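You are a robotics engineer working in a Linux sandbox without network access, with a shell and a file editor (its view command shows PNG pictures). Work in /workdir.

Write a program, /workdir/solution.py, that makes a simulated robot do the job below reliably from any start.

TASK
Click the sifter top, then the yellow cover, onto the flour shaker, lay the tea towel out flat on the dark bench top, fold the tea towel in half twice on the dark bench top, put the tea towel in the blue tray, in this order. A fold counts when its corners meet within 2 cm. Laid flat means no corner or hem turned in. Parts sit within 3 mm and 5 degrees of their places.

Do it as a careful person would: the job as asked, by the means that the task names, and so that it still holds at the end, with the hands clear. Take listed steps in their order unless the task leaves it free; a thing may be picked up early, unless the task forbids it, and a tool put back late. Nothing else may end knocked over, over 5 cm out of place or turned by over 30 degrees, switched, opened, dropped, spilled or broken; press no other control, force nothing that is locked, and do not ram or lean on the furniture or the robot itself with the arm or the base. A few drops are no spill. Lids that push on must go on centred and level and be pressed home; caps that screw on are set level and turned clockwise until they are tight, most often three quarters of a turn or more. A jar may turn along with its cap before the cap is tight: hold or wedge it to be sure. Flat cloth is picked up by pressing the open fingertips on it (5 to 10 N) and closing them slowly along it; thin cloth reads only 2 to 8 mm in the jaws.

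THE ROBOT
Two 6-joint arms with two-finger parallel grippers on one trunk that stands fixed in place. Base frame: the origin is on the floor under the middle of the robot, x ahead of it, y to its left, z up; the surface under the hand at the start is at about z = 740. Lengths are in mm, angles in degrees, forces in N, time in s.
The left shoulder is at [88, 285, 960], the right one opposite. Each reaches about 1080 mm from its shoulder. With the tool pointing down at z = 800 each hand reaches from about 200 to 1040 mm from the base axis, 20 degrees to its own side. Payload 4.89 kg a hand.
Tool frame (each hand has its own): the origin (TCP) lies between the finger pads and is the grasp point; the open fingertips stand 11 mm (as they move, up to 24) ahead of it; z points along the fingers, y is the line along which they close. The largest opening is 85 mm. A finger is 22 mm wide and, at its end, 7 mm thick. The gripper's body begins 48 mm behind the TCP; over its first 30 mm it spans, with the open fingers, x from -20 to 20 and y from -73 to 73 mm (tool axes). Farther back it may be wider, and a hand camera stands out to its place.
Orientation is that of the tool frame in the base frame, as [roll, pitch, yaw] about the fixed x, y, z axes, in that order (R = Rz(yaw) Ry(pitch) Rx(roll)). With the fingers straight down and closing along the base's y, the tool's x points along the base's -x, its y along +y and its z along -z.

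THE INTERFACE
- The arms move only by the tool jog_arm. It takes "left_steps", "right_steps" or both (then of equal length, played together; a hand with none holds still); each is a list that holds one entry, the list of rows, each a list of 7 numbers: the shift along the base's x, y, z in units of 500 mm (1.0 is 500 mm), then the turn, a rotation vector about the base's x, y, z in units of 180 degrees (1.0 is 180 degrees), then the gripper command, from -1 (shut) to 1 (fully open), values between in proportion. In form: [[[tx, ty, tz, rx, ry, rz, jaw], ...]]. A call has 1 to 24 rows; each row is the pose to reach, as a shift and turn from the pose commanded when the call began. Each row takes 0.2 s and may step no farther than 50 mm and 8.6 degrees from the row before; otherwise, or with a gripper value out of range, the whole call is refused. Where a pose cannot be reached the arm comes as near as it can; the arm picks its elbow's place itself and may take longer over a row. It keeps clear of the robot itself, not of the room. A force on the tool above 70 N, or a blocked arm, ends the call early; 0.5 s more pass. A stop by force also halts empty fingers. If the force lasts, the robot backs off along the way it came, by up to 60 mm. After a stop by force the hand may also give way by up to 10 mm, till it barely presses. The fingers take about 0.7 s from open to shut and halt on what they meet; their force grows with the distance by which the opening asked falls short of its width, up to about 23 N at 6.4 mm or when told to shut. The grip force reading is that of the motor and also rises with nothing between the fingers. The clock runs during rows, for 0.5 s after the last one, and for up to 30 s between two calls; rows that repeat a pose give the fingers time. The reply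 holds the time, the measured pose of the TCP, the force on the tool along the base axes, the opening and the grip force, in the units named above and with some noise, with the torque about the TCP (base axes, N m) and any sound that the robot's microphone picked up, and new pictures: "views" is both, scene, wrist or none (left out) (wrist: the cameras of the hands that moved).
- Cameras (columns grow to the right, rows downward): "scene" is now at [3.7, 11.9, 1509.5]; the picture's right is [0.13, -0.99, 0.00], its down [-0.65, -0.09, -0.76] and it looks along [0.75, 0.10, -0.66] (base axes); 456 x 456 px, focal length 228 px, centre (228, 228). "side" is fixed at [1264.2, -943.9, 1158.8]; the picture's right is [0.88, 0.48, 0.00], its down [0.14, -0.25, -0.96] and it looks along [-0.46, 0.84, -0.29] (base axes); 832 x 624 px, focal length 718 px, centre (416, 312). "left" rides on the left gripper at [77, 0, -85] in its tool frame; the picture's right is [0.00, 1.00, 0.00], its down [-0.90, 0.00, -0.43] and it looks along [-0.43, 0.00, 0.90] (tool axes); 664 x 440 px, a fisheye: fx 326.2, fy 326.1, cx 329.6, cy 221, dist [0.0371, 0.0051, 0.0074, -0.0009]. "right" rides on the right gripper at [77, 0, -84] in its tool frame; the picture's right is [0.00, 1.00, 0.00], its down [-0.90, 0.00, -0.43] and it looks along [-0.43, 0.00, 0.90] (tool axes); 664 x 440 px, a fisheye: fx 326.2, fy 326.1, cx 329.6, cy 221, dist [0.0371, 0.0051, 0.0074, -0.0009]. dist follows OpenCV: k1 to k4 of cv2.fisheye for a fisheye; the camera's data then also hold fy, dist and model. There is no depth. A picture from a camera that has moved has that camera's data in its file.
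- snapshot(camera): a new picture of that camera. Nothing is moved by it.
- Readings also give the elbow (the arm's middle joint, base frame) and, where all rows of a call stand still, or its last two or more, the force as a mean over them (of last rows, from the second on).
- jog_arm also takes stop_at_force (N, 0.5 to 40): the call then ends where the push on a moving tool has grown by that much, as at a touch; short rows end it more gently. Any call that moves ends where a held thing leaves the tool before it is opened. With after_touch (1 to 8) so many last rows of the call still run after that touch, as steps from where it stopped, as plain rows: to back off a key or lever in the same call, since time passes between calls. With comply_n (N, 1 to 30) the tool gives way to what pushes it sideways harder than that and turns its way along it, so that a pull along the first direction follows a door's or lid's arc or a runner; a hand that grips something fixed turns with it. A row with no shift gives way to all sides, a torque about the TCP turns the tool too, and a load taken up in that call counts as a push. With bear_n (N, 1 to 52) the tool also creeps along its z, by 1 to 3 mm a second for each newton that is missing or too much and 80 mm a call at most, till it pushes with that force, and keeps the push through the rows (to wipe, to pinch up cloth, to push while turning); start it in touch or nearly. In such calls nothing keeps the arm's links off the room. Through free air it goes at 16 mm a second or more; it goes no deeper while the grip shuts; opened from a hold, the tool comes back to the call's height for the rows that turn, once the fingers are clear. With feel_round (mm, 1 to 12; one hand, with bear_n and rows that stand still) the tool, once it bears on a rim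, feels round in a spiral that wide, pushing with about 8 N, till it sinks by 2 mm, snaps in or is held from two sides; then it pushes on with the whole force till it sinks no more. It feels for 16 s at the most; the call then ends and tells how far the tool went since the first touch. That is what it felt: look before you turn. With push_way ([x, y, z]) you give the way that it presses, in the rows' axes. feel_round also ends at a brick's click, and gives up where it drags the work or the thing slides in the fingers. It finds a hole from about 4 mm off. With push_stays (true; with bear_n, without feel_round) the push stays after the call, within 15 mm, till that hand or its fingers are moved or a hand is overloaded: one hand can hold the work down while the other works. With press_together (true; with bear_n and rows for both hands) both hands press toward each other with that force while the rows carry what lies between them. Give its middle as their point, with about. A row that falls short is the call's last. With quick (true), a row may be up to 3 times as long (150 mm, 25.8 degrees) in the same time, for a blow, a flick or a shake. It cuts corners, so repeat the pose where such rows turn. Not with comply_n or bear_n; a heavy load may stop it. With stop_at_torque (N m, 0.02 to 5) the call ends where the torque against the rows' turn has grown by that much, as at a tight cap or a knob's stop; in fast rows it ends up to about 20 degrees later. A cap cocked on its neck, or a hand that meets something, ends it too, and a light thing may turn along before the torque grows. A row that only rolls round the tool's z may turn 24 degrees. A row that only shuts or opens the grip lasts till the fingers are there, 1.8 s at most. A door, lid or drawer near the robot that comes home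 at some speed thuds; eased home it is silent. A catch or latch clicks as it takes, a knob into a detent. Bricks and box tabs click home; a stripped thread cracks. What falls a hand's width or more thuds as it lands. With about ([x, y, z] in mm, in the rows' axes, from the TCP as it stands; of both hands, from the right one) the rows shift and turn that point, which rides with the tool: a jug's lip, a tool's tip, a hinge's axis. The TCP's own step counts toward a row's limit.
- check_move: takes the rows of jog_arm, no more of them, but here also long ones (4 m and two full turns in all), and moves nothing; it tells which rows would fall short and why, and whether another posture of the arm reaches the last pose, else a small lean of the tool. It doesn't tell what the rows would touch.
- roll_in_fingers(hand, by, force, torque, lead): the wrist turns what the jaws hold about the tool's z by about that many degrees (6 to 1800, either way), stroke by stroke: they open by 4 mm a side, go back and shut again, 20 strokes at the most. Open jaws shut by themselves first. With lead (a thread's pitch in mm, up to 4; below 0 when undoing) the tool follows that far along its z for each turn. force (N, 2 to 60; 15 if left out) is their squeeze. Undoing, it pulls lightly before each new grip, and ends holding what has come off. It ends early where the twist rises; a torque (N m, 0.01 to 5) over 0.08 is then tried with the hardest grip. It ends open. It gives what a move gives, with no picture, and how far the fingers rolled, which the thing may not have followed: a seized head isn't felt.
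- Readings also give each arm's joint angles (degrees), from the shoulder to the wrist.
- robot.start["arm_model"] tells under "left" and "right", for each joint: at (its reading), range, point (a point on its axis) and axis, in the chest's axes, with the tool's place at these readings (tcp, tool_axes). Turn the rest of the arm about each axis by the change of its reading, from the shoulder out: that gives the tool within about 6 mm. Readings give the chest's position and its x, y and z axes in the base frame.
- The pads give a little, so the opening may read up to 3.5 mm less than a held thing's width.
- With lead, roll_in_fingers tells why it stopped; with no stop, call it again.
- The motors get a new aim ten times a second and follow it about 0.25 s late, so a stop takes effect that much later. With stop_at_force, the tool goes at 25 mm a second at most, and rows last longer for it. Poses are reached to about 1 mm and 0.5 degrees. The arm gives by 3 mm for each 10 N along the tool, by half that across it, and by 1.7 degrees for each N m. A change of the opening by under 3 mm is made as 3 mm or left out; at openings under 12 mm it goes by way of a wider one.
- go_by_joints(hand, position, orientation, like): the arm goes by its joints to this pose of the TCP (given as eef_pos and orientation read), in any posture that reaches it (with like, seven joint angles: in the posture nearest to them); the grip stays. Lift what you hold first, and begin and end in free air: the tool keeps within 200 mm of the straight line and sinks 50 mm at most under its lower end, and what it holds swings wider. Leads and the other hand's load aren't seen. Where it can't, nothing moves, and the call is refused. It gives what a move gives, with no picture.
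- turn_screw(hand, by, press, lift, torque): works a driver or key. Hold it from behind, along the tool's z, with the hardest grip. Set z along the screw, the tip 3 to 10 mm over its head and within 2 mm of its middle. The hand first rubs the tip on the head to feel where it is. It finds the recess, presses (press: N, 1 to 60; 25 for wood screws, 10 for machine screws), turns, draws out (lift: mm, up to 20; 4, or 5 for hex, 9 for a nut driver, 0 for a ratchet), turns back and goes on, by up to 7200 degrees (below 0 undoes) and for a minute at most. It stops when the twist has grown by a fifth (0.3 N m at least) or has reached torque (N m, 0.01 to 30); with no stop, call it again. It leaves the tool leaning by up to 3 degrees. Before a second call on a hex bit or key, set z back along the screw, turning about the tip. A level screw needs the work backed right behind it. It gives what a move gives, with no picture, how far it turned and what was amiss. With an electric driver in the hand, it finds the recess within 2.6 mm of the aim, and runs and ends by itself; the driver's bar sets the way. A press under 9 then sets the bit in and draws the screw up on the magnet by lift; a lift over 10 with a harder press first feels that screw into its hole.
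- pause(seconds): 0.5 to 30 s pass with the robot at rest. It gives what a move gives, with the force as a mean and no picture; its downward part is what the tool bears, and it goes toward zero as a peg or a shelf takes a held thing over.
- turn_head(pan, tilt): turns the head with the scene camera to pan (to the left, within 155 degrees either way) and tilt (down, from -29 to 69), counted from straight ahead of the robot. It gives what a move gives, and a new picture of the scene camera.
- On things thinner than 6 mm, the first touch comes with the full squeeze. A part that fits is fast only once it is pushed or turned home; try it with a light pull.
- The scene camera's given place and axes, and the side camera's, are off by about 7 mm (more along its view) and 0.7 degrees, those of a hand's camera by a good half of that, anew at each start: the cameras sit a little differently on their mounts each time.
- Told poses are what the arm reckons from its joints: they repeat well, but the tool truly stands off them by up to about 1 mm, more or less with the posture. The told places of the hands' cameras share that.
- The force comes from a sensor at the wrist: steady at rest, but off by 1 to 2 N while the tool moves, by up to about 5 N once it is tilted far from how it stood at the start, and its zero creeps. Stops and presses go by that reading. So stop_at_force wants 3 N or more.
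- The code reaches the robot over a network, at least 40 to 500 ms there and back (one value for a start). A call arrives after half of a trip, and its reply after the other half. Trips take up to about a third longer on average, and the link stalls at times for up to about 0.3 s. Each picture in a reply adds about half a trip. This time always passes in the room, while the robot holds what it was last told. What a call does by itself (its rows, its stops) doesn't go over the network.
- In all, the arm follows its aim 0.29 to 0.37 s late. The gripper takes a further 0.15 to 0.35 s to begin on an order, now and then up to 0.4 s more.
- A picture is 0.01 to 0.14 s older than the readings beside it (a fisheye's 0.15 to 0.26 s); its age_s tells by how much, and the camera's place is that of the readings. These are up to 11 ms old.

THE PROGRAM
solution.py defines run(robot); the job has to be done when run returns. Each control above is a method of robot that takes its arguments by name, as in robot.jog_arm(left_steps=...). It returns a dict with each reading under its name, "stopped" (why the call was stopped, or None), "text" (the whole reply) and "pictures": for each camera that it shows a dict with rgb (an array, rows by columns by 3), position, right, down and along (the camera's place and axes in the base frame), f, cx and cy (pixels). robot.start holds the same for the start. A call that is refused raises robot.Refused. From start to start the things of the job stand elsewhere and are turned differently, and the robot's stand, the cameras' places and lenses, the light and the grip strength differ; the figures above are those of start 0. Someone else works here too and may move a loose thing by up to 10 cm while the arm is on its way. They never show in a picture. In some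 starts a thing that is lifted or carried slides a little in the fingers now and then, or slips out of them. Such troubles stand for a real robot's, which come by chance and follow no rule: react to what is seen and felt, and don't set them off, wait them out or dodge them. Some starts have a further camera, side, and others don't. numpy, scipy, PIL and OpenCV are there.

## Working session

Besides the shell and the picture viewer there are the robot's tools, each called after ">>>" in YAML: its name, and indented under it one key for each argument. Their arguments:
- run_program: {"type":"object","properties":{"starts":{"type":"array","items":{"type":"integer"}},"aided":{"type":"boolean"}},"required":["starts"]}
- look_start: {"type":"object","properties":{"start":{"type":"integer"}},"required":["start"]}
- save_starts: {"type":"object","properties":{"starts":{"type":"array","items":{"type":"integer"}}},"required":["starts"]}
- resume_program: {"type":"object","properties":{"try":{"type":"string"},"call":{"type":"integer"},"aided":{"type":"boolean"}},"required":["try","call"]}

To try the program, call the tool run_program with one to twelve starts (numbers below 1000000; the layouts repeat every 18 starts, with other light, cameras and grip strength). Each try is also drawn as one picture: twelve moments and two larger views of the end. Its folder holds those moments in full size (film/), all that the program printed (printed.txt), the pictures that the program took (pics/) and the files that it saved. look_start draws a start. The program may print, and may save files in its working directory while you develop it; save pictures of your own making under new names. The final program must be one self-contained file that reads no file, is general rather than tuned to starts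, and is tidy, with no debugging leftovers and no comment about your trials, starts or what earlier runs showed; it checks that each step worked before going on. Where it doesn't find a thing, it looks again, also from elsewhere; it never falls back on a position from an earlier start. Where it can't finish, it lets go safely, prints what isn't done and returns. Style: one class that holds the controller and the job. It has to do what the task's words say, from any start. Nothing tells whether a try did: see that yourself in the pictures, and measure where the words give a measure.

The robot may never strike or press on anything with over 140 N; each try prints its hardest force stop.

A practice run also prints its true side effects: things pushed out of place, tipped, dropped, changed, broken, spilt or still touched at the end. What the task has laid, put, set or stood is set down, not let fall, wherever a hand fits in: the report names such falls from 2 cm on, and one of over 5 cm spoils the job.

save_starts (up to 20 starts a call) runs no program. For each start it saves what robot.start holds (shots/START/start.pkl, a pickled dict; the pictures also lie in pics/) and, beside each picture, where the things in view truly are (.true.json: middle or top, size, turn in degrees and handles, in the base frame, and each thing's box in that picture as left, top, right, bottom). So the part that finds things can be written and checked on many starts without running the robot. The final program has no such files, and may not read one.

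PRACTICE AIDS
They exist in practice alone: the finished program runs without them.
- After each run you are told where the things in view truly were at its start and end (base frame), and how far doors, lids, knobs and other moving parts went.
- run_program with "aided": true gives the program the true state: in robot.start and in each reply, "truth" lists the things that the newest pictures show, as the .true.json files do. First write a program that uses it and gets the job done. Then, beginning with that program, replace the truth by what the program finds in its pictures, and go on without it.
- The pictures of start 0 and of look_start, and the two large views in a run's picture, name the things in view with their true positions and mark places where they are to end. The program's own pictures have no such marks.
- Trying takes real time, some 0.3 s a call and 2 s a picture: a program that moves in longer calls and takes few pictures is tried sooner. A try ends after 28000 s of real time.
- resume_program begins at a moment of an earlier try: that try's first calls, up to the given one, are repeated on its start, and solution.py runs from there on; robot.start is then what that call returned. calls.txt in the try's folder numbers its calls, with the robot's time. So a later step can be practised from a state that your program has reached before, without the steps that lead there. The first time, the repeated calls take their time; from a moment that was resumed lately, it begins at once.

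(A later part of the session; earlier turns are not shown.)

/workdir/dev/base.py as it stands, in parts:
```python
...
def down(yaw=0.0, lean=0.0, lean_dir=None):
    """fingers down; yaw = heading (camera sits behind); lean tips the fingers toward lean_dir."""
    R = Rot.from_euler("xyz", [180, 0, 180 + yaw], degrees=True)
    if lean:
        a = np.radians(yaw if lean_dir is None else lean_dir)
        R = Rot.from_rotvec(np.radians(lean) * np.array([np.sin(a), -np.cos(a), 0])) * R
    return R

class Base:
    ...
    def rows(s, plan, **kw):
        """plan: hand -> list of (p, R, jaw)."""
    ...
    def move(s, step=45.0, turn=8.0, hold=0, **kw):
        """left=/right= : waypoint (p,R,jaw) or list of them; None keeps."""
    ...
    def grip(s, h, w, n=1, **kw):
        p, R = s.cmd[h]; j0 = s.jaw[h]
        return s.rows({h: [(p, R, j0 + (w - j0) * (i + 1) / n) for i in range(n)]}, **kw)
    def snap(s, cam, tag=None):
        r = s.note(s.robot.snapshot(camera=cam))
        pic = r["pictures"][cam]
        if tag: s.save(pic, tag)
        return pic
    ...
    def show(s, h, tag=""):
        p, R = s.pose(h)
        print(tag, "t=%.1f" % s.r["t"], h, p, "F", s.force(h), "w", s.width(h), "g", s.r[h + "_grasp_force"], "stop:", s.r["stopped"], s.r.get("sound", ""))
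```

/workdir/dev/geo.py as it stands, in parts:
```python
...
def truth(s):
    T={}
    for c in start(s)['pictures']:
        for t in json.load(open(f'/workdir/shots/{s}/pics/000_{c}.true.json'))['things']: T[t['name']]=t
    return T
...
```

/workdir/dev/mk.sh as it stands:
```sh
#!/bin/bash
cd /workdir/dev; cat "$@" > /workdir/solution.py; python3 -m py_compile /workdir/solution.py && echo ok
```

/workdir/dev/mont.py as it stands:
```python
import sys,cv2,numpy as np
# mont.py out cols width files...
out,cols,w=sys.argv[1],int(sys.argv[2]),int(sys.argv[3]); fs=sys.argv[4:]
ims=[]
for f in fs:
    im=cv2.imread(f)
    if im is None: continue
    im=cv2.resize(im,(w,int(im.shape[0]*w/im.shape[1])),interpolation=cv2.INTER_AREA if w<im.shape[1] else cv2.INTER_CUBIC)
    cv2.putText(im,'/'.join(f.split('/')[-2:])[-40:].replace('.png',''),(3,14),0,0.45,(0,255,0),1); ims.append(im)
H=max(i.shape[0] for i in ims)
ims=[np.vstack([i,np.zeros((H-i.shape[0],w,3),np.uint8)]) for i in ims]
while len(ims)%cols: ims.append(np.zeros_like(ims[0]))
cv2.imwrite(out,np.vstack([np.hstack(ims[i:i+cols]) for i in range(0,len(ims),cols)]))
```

View /workdir/tmp/a.png

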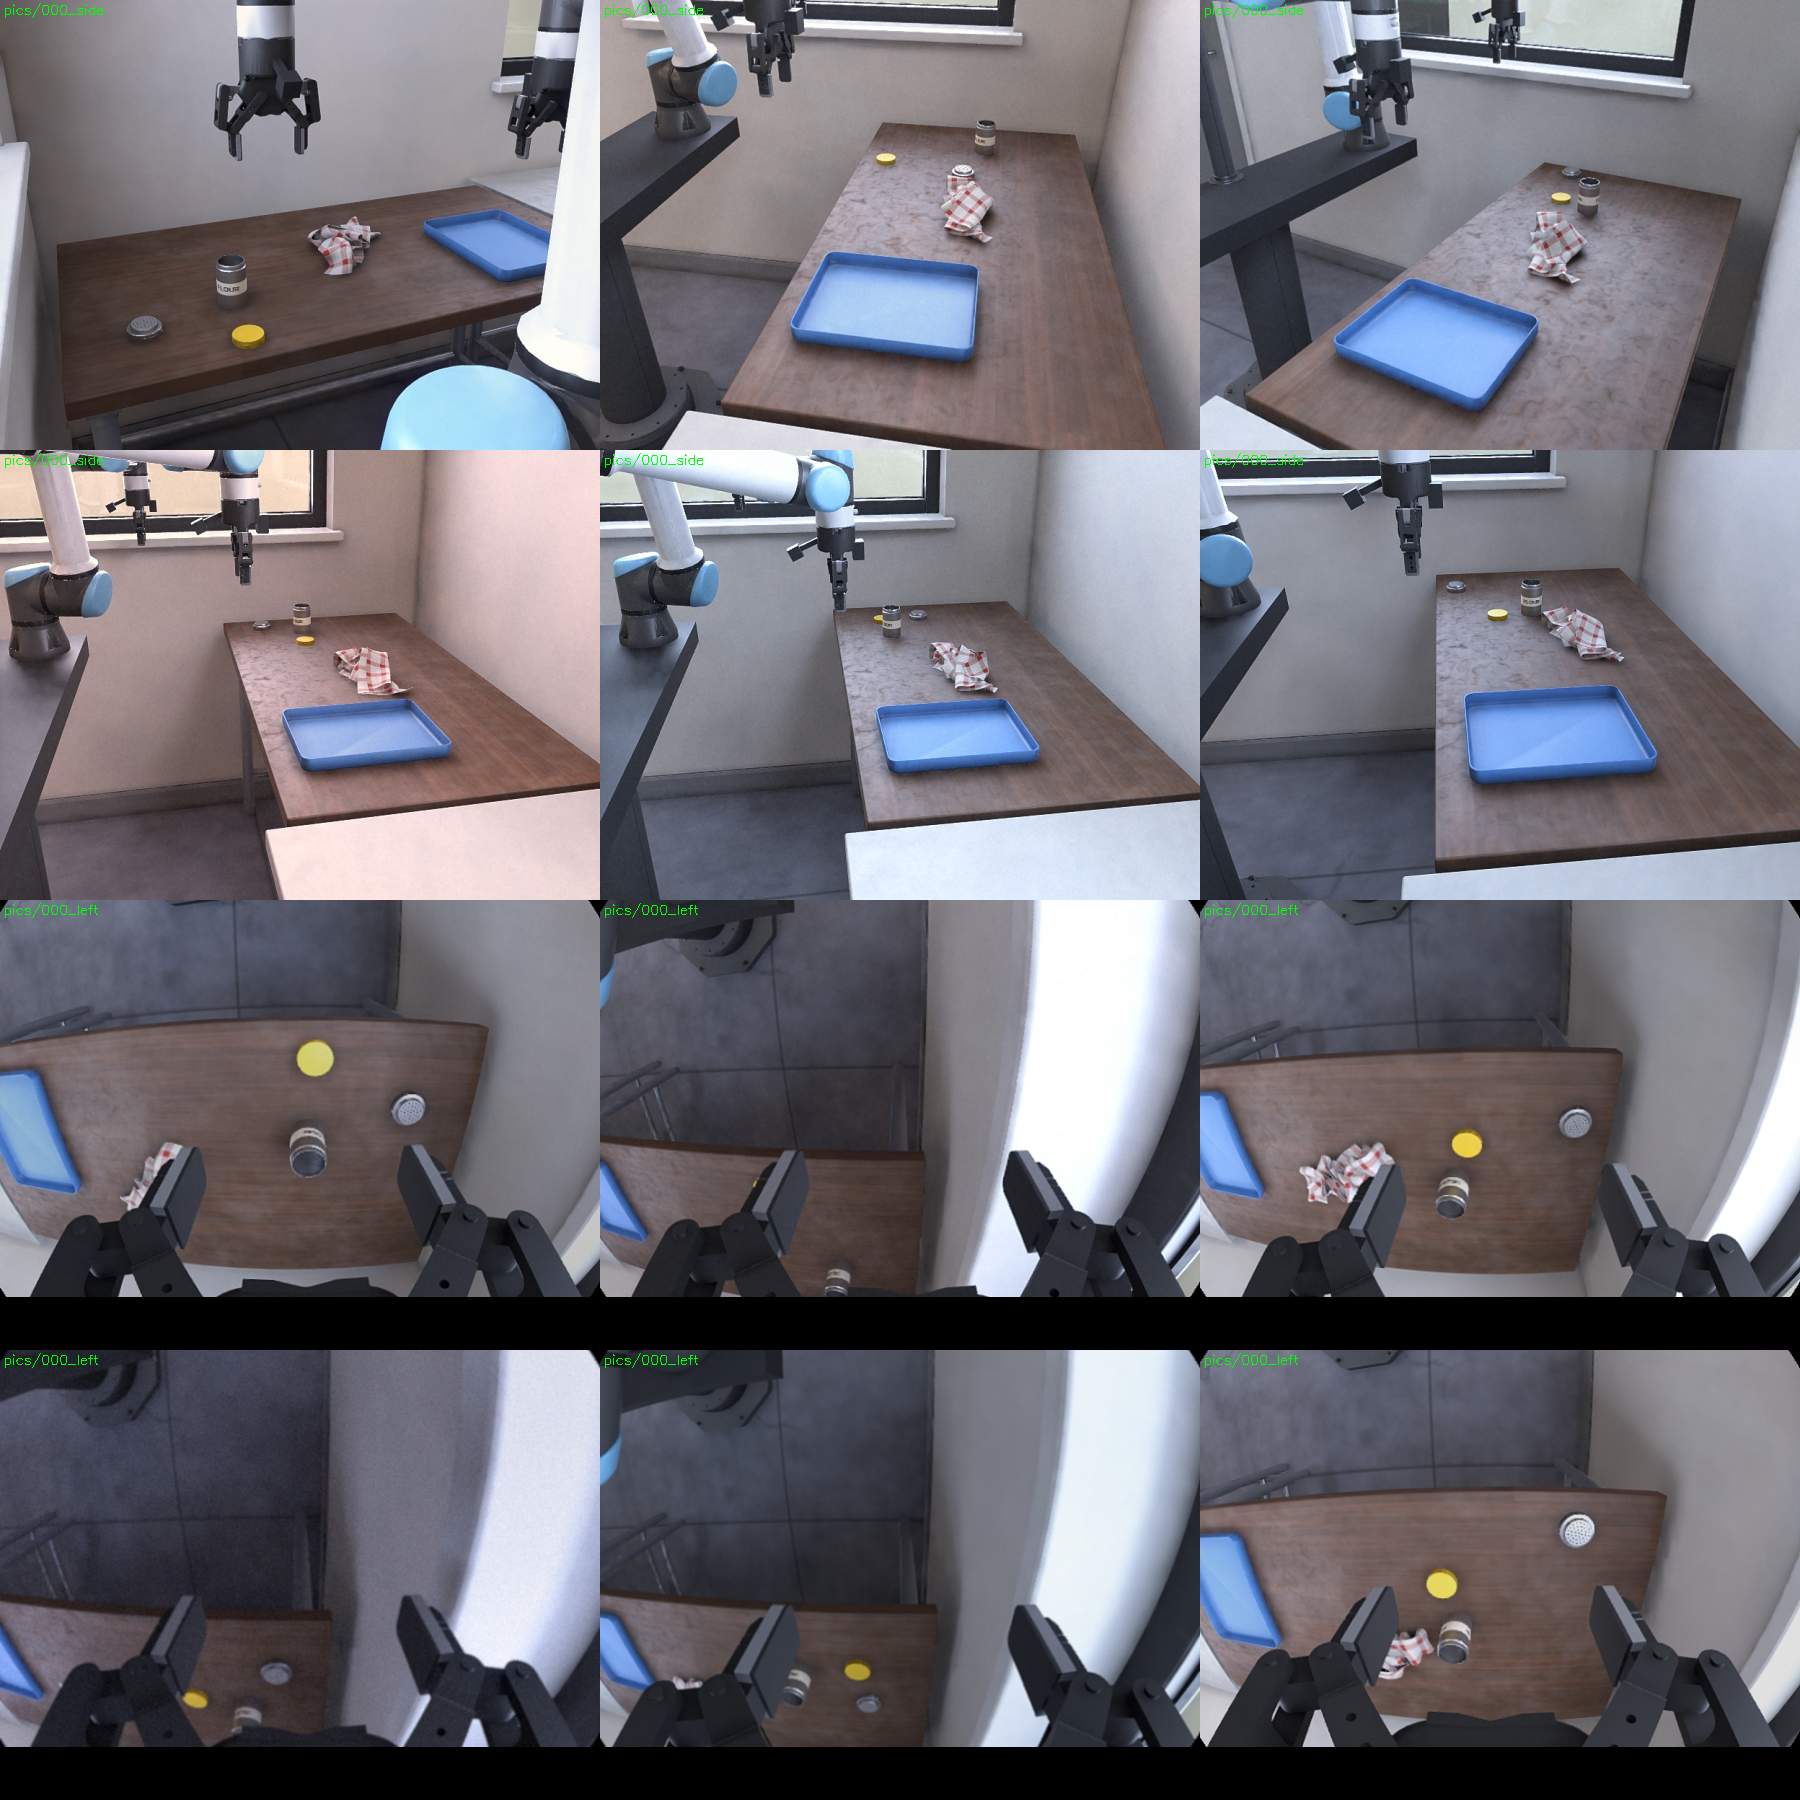

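```bash
cd /workdir/dev; cat >> base.py <<'EOF'
    def corners(s, cam="side", tag=None):
        s.snap(cam, tag); t = s.truth["tea towel"]; c = np.array(t["own_corners"])
        print("  corners", c.astype(int).tolist(), "d", np.linalg.norm(c - np.roll(c, -1, 0), axis=1), np.linalg.norm(c[:2] - c[2:], axis=1), "open", t["lies_open"], "top", t["top_z"], "t=%.1f" % s.r["t"], "real %.0f" % (time.time() - T0))
        return c
T0 = time.time()
EOF
cat > e2.py <<'EOF'
def run(robot):
    s = Base(robot)
    c = s.corners()
    k = c[:, 2].argmin(); p = c[k]
    R = down(45, 80); a = R.apply([0, 0, 1])
    s.move(right=(p - 130 * a + [0, 0, 15], R, 85), hold=1)
    s.snap("right", "r0"); p = s.corners()[k]
    s.move(right=(p + [0, 0, 12],))
    s.snap("right", "r1")
    s.grip("right", 0); s.show("right")
    s.snap("right", "r2"); s.corners(tag="s1")
    s.move(left=([720, 200, 1150],), right=([700, 50, 1100],))
    s.grip("left", 85)
    s.move(left=([600, 400, 1150],), right=([720, 50, 1280], down(45, 45)), hold=3)
    s.corners(tag="s2"); s.show("right")
    s.move(left=([520, 330, 1080], down(-55, 65)), hold=1)
    s.snap("left", "l2"); s.snap("scene", "c2"); s.corners()
EOF
./mk.sh base.py e2.py
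```

```text
ok
```

>>> resume_program:
  try: "002_start0"
  call: 15
  aided: true

```text
start 0: the program ran to its end; ended at 41 s after 17 calls; force stops 0; side effects: tea towel is still touched; picture: runs/003_start0/film.png
truly, at the start (base frame, mm): flour shaker middle [653.0, 537.0, 784.0], turned -114.0 degrees; sifter top middle [682.0, 343.0, 751.0], turned 150.0 degrees; shaker cover middle [765.0, 599.0, 747.0], turned 11.0 degrees; tea towel middle [860.0, 106.0, 760.0], its own corners [[804.0, 229.0, 741.0], [800.0, 120.0, 741.0], [970.0, 1.0, 741.0], [823.0, 46.0, 773.0]], 20% lying open; dark bench top top [885.0, 100.0, 740.0], turned -90.0 degrees; linen tray top [780.0, -245.0, 744.0], turned -90.0 degrees; blue tray middle [780.0, -245.0, 755.0], turned -90.0 degrees
truly, at the end (base frame, mm): flour shaker middle [653.0, 537.0, 784.0], turned -114.0 degrees; sifter top middle [682.0, 343.0, 751.0], turned 150.0 degrees; shaker cover middle [765.0, 599.0, 747.0], turned 11.0 degrees; tea towel middle [712.0, 70.0, 1068.0], its own corners [[723.0, 53.0, 1267.0], [757.0, 72.0, 1046.0], [722.0, 81.0, 816.0], [749.0, 32.0, 939.0]], 10% lying open; dark bench top top [885.0, 100.0, 740.0], turned -90.0 degrees; linen tray top [780.0, -245.0, 744.0], turned -90.0 degrees
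  corners [[740, 178, 971], [647, 116, 1079], [762, 110, 1040], [714, 131, 1175]] d [155.4 121.6 144.8 211. ] [ 99.3 118. ] open 0.1 top 1217.0 t=23.7 real 63
  corners [[744, 176, 971], [647, 117, 1078], [763, 110, 1040], [714, 131, 1175]] d [156.  122.3 145.1 211. ] [ 97.4 118.7] open 0.1 top 1217.0 t=27.2 real 81
 t=30.9 right [743.7 175.9 982.4] F [0.4 0.5 0.1] w 1.6 g 21.0 stop: None 
  corners [[751, 183, 975], [649, 116, 1077], [762, 109, 1040], [714, 130, 1175]] d [159.1 119.1 144.8 210.2] [ 99.1 118.4] open 0.1 top 1217.0 t=30.9 real 99
  corners [[723, 53, 1268], [754, 74, 1046], [713, 82, 816], [743, 31, 939]] d [225.1 233.8 136.5 330.3] [453.  115.8] open 0.09 top 1309.0 t=37.2 real 126
 t=37.2 right [ 719.9   49.7 1280. ] F [ 0.2  0.4 -0.9] w 1.6 g 21.2 stop: None 
  corners [[723, 53, 1267], [757, 72, 1046], [722, 80, 816], [749, 31, 939]] d [224.4 232.8 135.1 329.8] [451.8 114.9] open 0.09 top 1309.0 t=40.3 real 142
```

```bash
cd /workdir; R=$(ls -d runs/* | tail -1); python3 dev/mont.py tmp/a.png 3 560 $R/{r0,r1,r2,s1,s2,l2,c2}.png
```

```text
(no output)
```

View /workdir/tmp/a.png

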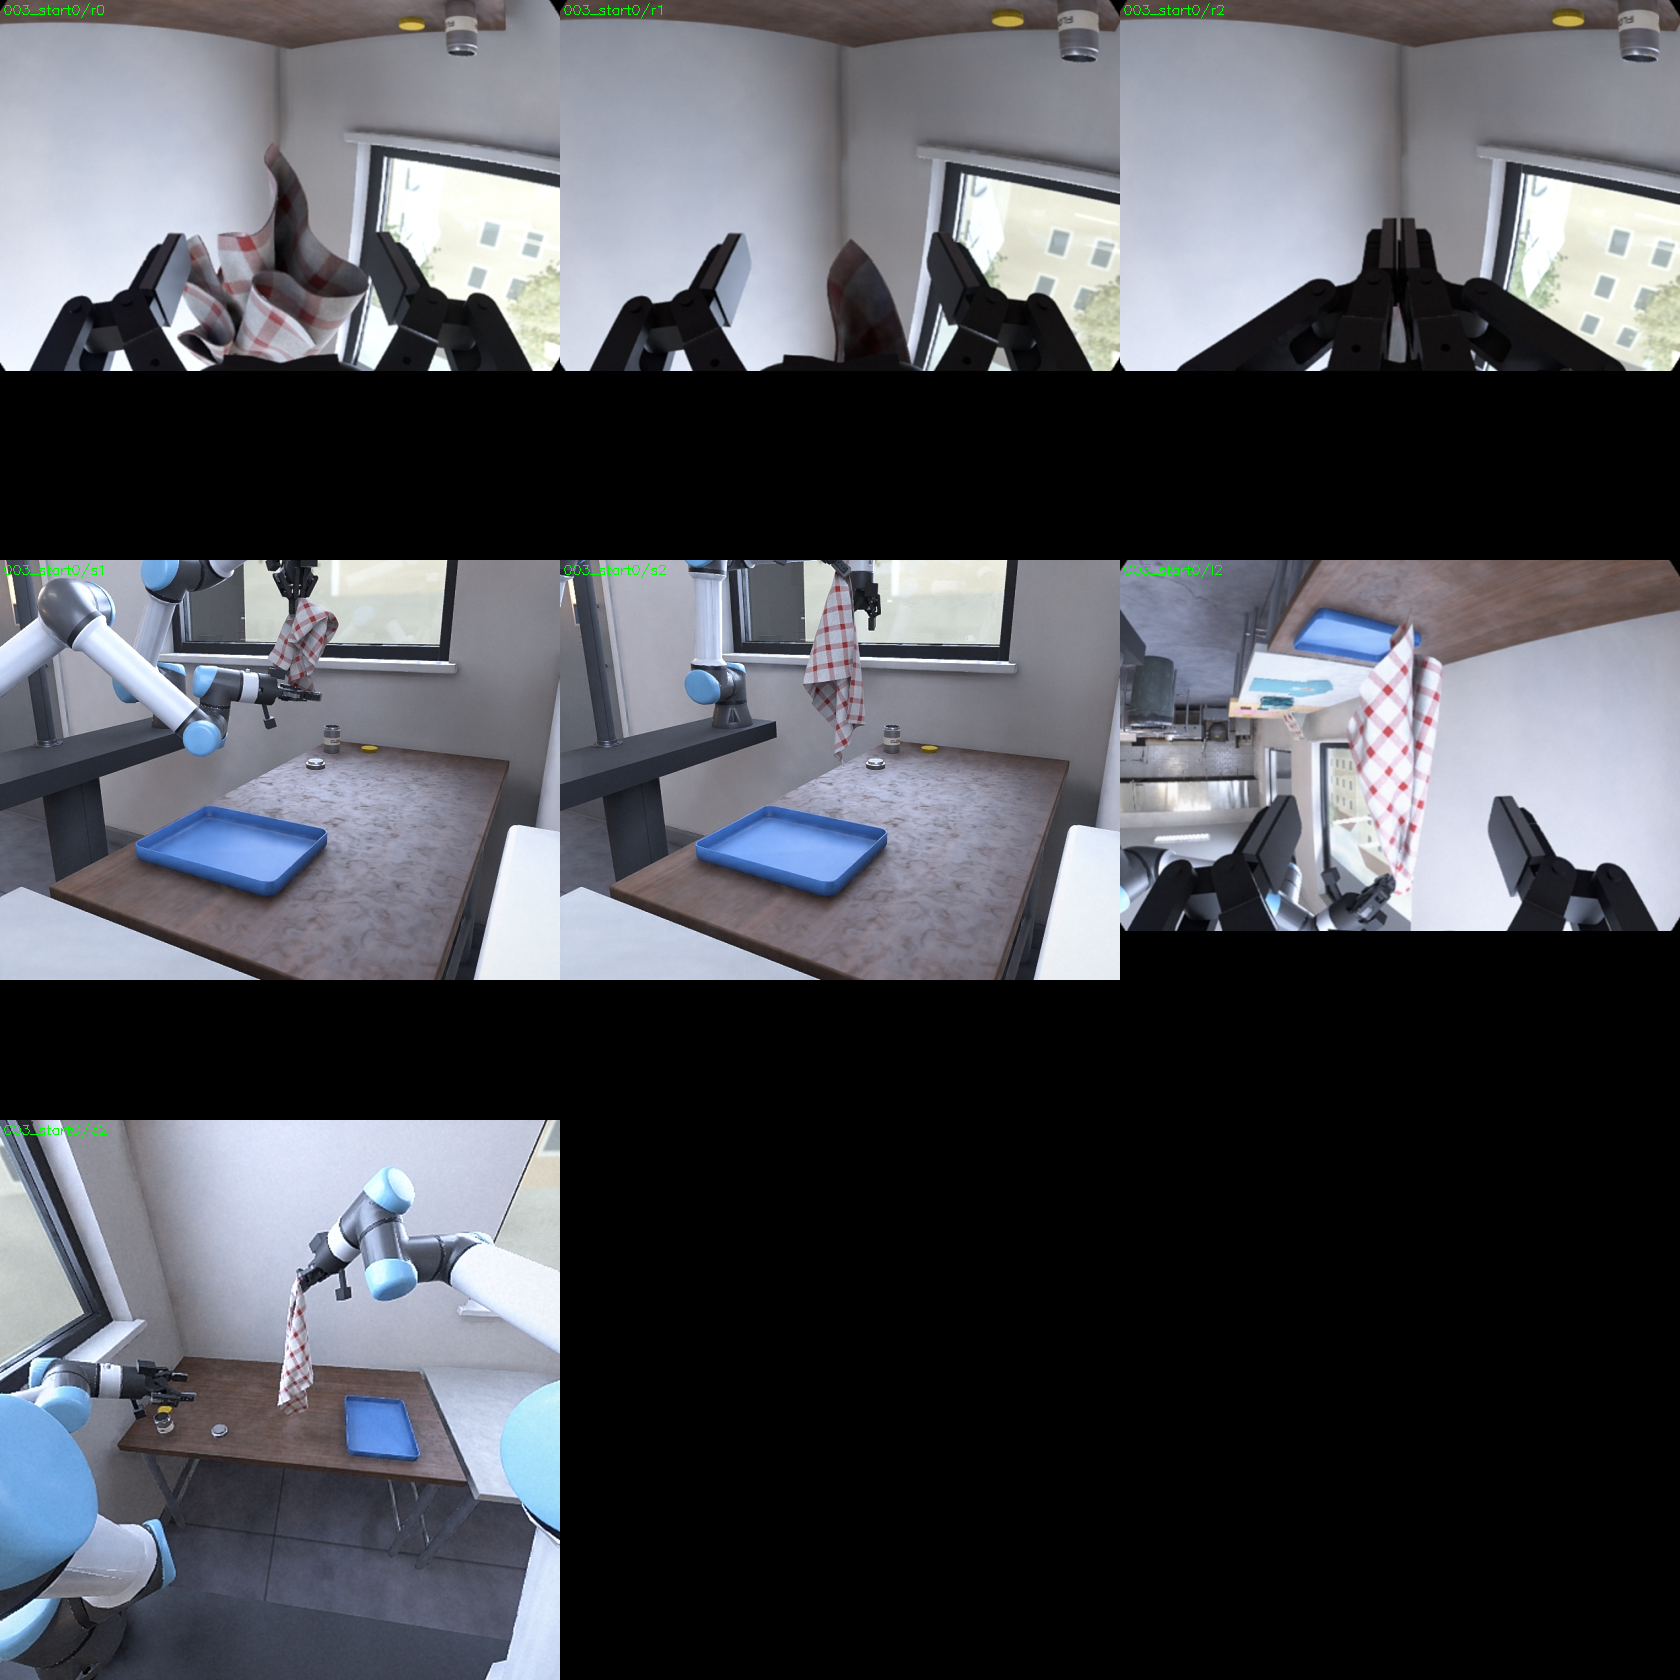

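```bash
cd /workdir/dev; cat > e3.py <<'EOF'
def run(robot):
    s = Base(robot)
    R = down(-26, 80); a = R.apply([0, 0, 1])
    s.move(right=([740, 90, 1410], down(38, 85)), left=([540, 210, 1000], R), hold=3, step=30)
    c = s.corners(tag="s0"); k = c[:, 2].argmin(); p = c[k]
    s.move(left=(p - 130 * a + [0, 0, 15], R, 85), hold=1)
    s.snap("left", "l0"); p = s.corners()[k]
    s.move(left=(p + [0, 0, 14] - 5 * a,))
    s.snap("left", "l1")
    s.grip("left", 0); s.show("left")
    s.corners(tag="s1")
    s.move(left=[([780, 230, 1000], down(-40, 55, -15)), ([860, 300, 1060], down(-90, 35, 0))],
           right=[([780, -30, 1250], down(55, 60, 25)), ([860, -140, 1060], down(90, 35, 0))], hold=2)
    s.corners(tag="s2"); s.show("left"); s.show("right")
    s.move(left=([860, 315, 1060],), right=([860, -155, 1060],), hold=2)
    s.corners(tag="s3"); s.show("left"); s.show("right"); s.snap("scene", "c3"); s.snap("left", "l3")
    s.move(left=[([900, 315, 1010],), ([860, 315, 950],), ([700, 315, 810],), ([620, 315, 800],)],
           right=[([900, -155, 1010],), ([860, -155, 950],), ([700, -155, 810],), ([620, -155, 800],)], step=30, hold=1)
    s.corners(tag="s4"); s.snap("scene", "c4"); s.snap("left", "l4"); s.snap("right", "r4")
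EOF
./mk.sh base.py e3.py
```

```text
ok
```

>>> resume_program:
  try: "003_start0"
  call: 32
  aided: true

```text
start 0: the program ran to its end; ended at 60 s after 20 calls; force stops 0; side effects: tea towel is still touched; picture: runs/004_start0/film.png
truly, at the start (base frame, mm): flour shaker middle [653.0, 537.0, 784.0], turned -114.0 degrees; sifter top middle [682.0, 343.0, 751.0], turned 150.0 degrees; shaker cover middle [765.0, 599.0, 747.0], turned 11.0 degrees; tea towel middle [860.0, 106.0, 760.0], its own corners [[804.0, 229.0, 741.0], [800.0, 120.0, 741.0], [970.0, 1.0, 741.0], [823.0, 46.0, 773.0]], 20% lying open; dark bench top top [885.0, 100.0, 740.0], turned -90.0 degrees; linen tray top [780.0, -245.0, 744.0], turned -90.0 degrees; blue tray middle [780.0, -245.0, 755.0], turned -90.0 degrees
truly, at the end (base frame, mm): flour shaker middle [653.0, 537.0, 784.0], turned -114.0 degrees; sifter top middle [682.0, 343.0, 751.0], turned 150.0 degrees; shaker cover middle [765.0, 599.0, 747.0], turned 11.0 degrees; tea towel middle [683.0, 78.0, 755.0], its own corners [[627.0, -160.0, 790.0], [836.0, 9.0, 741.0], [619.0, 323.0, 801.0], [843.0, 149.0, 745.0]], 51% lying open; dark bench top top [885.0, 100.0, 740.0], turned -90.0 degrees; linen tray top [780.0, -245.0, 744.0], turned -90.0 degrees; blue tray middle [780.0, -245.0, 755.0], turned -90.0 degrees
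  corners [[749, 97, 1403], [777, 101, 1173], [733, 107, 952], [743, 61, 1082]] d [231.7 225.4 138.3 323.1] [451.4 105.1] open 0.09 top 1442.0 t=43.3 real 108
  corners [[749, 97, 1403], [778, 102, 1173], [736, 110, 952], [749, 64, 1081]] d [231.9 225.1 137.6 323.7] [451.4 103.7] open 0.09 top 1442.0 t=45.0 real 118
 t=49.3 left [731.3 111.8 967.2] F [-0.2 -2.6  4.7] w 1.6 g 22.3 stop: None 
  corners [[749, 97, 1403], [777, 104, 1173], [728, 114, 958], [748, 64, 1081]] d [231.8 220.7 134.3 323.7] [445.8 104.4] open 0.09 top 1442.0 t=49.3 real 135
  corners [[867, -145, 1050], [856, 20, 820], [859, 308, 1060], [833, 157, 805]] d [283.3 374.9 297.5 390.4] [453.2 139.7] open 0.2 top 1074.0 t=53.1 real 150
 t=53.1 left [ 860.   299.5 1059.7] F [0.7 0.2 2.6] w 1.6 g 22.3 stop: None 
 t=53.1 right [ 860.5 -140.4 1059.8] F [ 1.7 -0.1 -0.4] w 1.6 g 21.3 stop: None 
  corners [[867, -160, 1050], [855, 9, 822], [859, 323, 1060], [833, 153, 814]] d [284.1 394.  300.2 393.5] [483.2 145.9] open 0.19 top 1074.0 t=54.6 real 156
 t=54.6 left [ 860.2  314.4 1059.6] F [ 1.2 -0.2  2.7] w 1.6 g 22.1 stop: None 
 t=54.6 right [ 860.1 -155.2 1060.3] F [ 1.2 -0.5 -1.1] w 1.6 g 20.9 stop: None 
  corners [[627, -160, 790], [836, 9, 741], [619, 323, 801], [843, 149, 745]] d [273.2 386.4 289.1 379.7] [483.2 140.2] open 0.51 top 814.0 t=59.4 real 178
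```

```bash
cd /workdir; R=$(ls -d runs/* | tail -1); cat runs/003_start0/calls.txt | tail -5; python3 dev/mont.py tmp/a.png 4 450 $R/{s0,l0,l1,s1,s2,s3,c3,l3,s4,c4,l4,r4}.png
```

```text
28 37.3 s snapshot
29 40.3 s jog_arm
30 40.4 s snapshot
31 40.5 s snapshot
32 40.7 s snapshot
```

View /workdir/tmp/a.png

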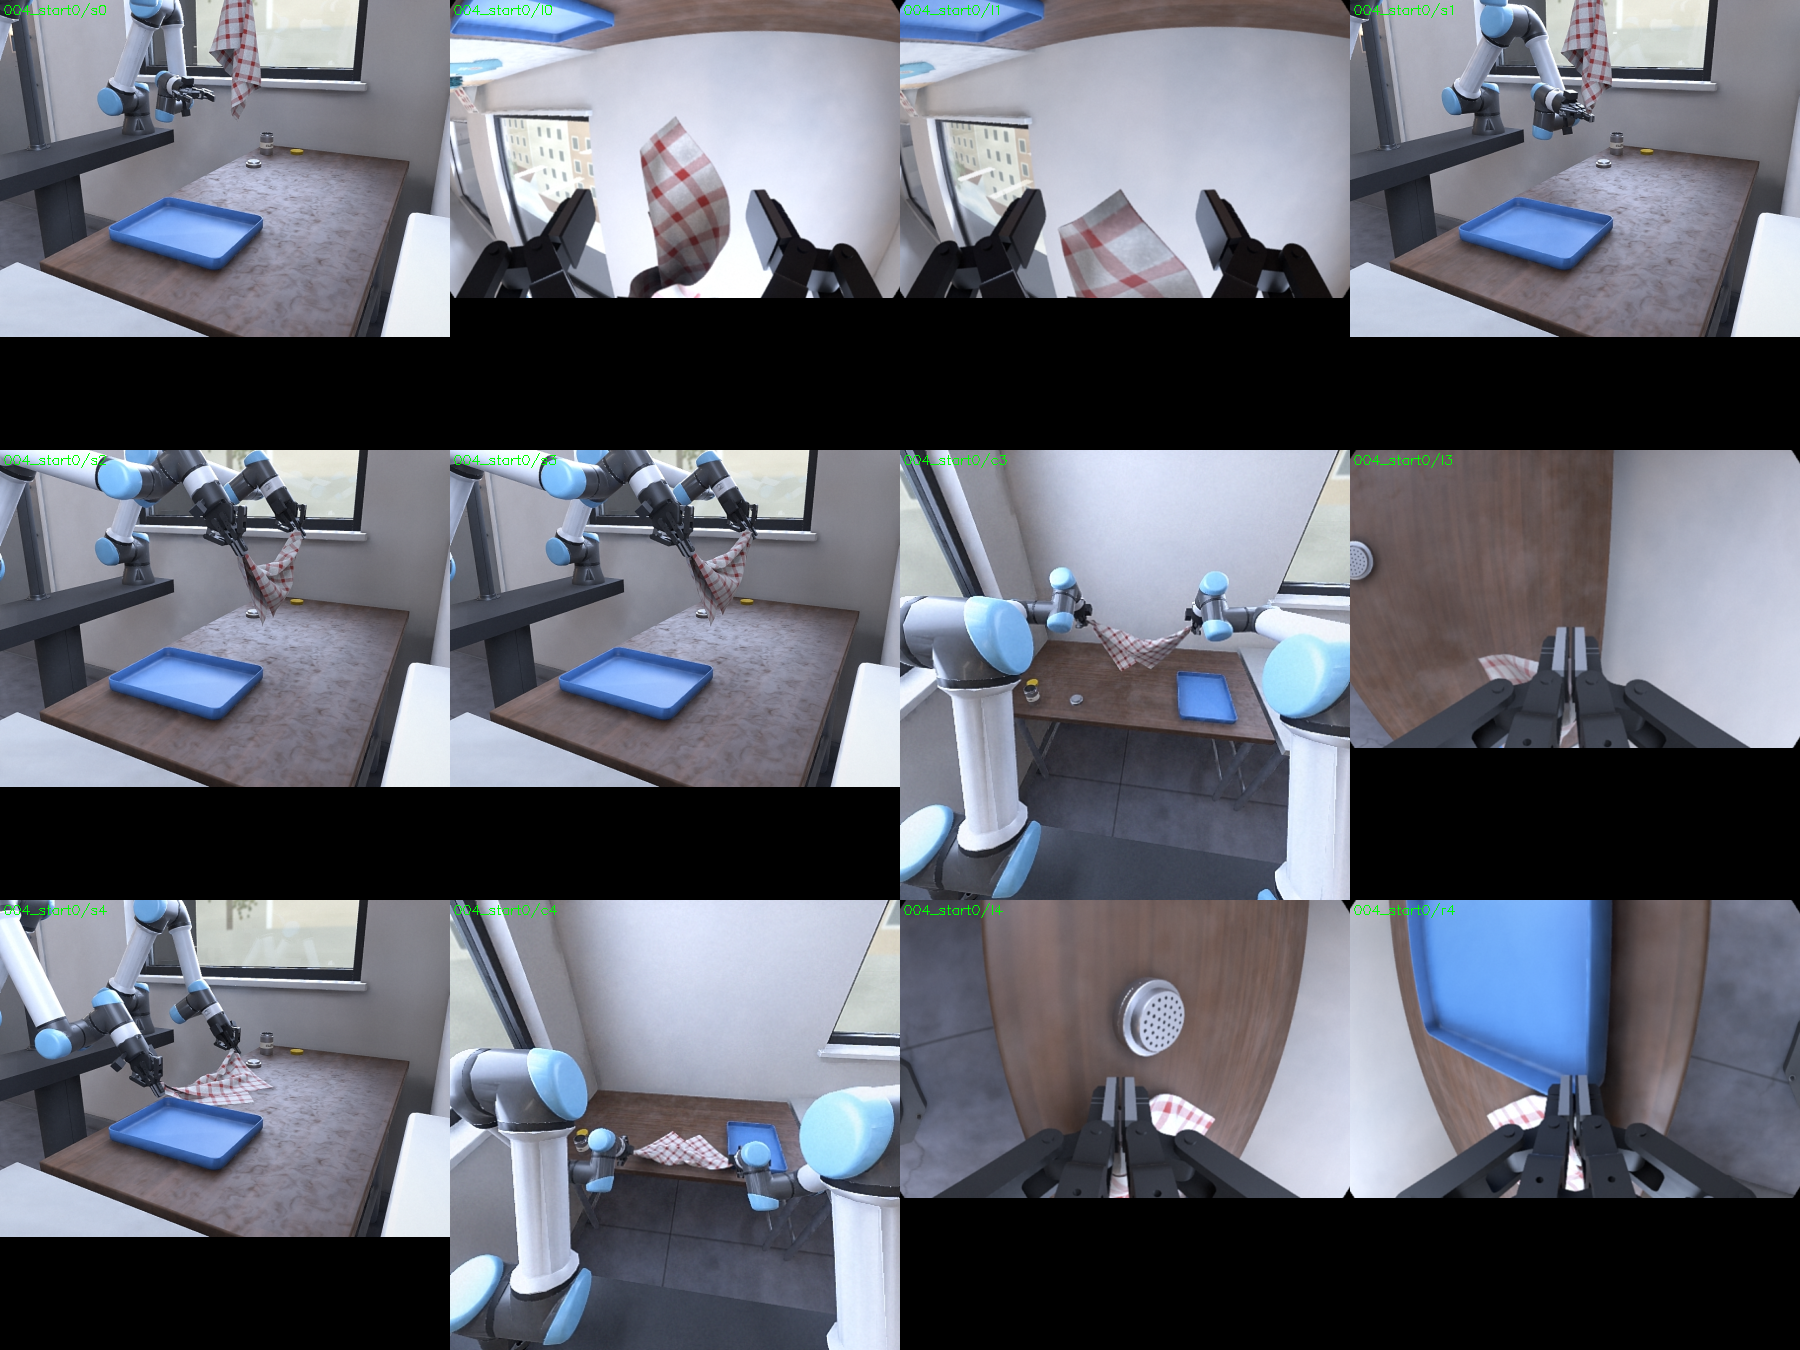

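```bash
cd /workdir/dev; cat >> base.py <<'EOF'
def tip(w): return 24 - (57.15 - np.sqrt(57.15 ** 2 - (w / 2 - 4.6) ** 2)) * 0.9
def pinch(s, tg, w=40, f=7, n=6, tag=None):
    """tg: hand -> (xy, R)"""
    s.move(**{h: [([*xy, 800], R, w), ([*xy, 740 + tip(w) + 5], R, w)] for h, (xy, R) in tg.items()})
    r = s.rows({h: [(*s.cmd[h], w)] * 3 for h in tg}, bear_n=f)
    for h in tg: s.show(h, "touch")
    r = s.rows({h: [(*s.cmd[h], w * (1 - (i + 1) / n)) for i in range(n)] for h in tg}, bear_n=f)
    for h in tg:
        s.show(h, "shut")
        if tag: s.snap(h, tag + h)
EOF
cat > e4.py <<'EOF'
def run(robot):
    s = Base(robot)
    s.grip("left", 40)
    s.move(left=[([600, 360, 830],), ([760, 120, 950], down(-20), 85)], hold=1)
    s.snap("left", "l0"); c = s.corners(tag="s0")
    u = c[0] - c[3]; u[2] = 0; u /= np.linalg.norm(u); v = np.array([u[1], -u[0], 0])
    p = c[3] + 16 * u + 15 * v
    yaw = np.degrees(np.arctan2(u[1], u[0])); print(yaw, p)
    s.move(left=([p[0], p[1], 850], down(yaw), 40))
    pinch(s, {"left": (p[:2], down(yaw))}, tag="p")
    s.move(left=[([p[0], p[1], 850],), ([850, 270, 1080], down(-90, 35, 0))], right=[([660, -130, 880],), ([850, -90, 1080], down(90, 35, 0))], step=30, hold=1)
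    s.corners(tag="s1"); s.show("left"); s.snap("left", "l1"); s.snap("scene", "c1")
    def both(x, z, lean): return dict(left=([x, 277, z], down(-90, lean, 0)), right=([x, -97, z], down(90, lean, 0)))
    ws = [both(940, 1060, 40), both(930, 1020, 40), both(800, 900, 40), both(680, 800, 45), both(620, 775, 45)]
    s.move(left=[w["left"] for w in ws], right=[w["right"] for w in ws], step=30, hold=1)
    s.corners(tag="s2"); s.snap("scene", "c2")
    s.move(left=(None, None, 25), right=(None, None, 25), hold=2)
    s.move(left=[([590, 277, 790],), ([580, 277, 860],), ([780, 100, 1000], down(-10), 85)], right=[([590, -97, 790],), ([580, -97, 860],), ([600, -250, 1000], down(20), 85)], hold=1)
    s.corners(tag="s3"); s.snap("left", "l3"); s.snap("scene", "c3")
EOF
./mk.sh base.py e4.py; tail -1 ../runs/004_start0/calls.txt
```

```text
ok
52 60.0 s snapshot
```

>>> resume_program:
  try: "004_start0"
  call: 52
  aided: true

```text
start 0: the program ran to its end; ended at 91 s after 21 calls; force stops 0; side effects: none; picture: runs/005_start0/film.png
truly, at the start (base frame, mm): flour shaker middle [653.0, 537.0, 784.0], turned -114.0 degrees; sifter top middle [682.0, 343.0, 751.0], turned 150.0 degrees; shaker cover middle [765.0, 599.0, 747.0], turned 11.0 degrees; tea towel middle [860.0, 106.0, 760.0], its own corners [[804.0, 229.0, 741.0], [800.0, 120.0, 741.0], [970.0, 1.0, 741.0], [823.0, 46.0, 773.0]], 20% lying open; dark bench top top [885.0, 100.0, 740.0], turned -90.0 degrees; linen tray top [780.0, -245.0, 744.0], turned -90.0 degrees; blue tray middle [780.0, -245.0, 755.0], turned -90.0 degrees
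truly, at the end (base frame, mm): flour shaker middle [653.0, 537.0, 784.0], turned -114.0 degrees; sifter top middle [682.0, 343.0, 751.0], turned 150.0 degrees; shaker cover middle [765.0, 599.0, 747.0], turned 11.0 degrees; tea towel middle [750.0, 86.0, 742.0], its own corners [[589.0, -125.0, 754.0], [841.0, -123.0, 741.0], [921.0, 295.0, 741.0], [605.0, 293.0, 741.0]], 92% lying open; dark bench top top [885.0, 100.0, 740.0], turned -90.0 degrees; linen tray top [780.0, -245.0, 744.0], turned -90.0 degrees; blue tray middle [780.0, -245.0, 755.0], turned -90.0 degrees
  corners [[627, -160, 790], [836, 9, 741], [603, 338, 744], [843, 148, 745]] d [273.2 403.2 306.1 378.9] [500.7 139.2] open 0.56 top 814.0 t=64.8 real 95
-125.04192940153902 [821.5 143.5 745. ]
touch t=71.2 left [822.1 143.6 764.9] F [-0.8 -0.4  7.1] w 41.2 g 1.2 stop: None 
shut t=74.7 left [821.9 144.1 766.8] F [1.2 0.6 6. ] w 2.3 g 23.0 stop: None 
  corners [[857, -94, 1070], [799, -78, 809], [852, 303, 773], [848, 273, 1077]] d [267.8 386.3 305.5 367.2] [495.8 444.3] open 0.16 top 1093.0 t=78.6 real 158
 t=78.6 left [ 849.   270.2 1077. ] F [1.  0.1 2.2] w 2.3 g 22.4 stop: None 
  corners [[628, -101, 766], [842, -123, 741], [920, 295, 741], [618, 280, 773]] d [216.6 425.2 304.1 381.2] [492.7 462.2] open 0.87 top 787.0 t=84.3 real 191
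  corners [[589, -125, 754], [841, -123, 741], [921, 295, 741], [605, 293, 741]] d [252.3 425.6 316.  418.5] [535.5 478.3] open 0.92 top 757.0 t=90.4 real 210
```

```bash
cd /workdir; R=$(ls -d runs/* | tail -1); python3 dev/mont.py tmp/a.png 3 600 $R/{l0,pleft,s1,l1,c1,s2,s3,l3,c3}.png
```

```text
(no output)
```

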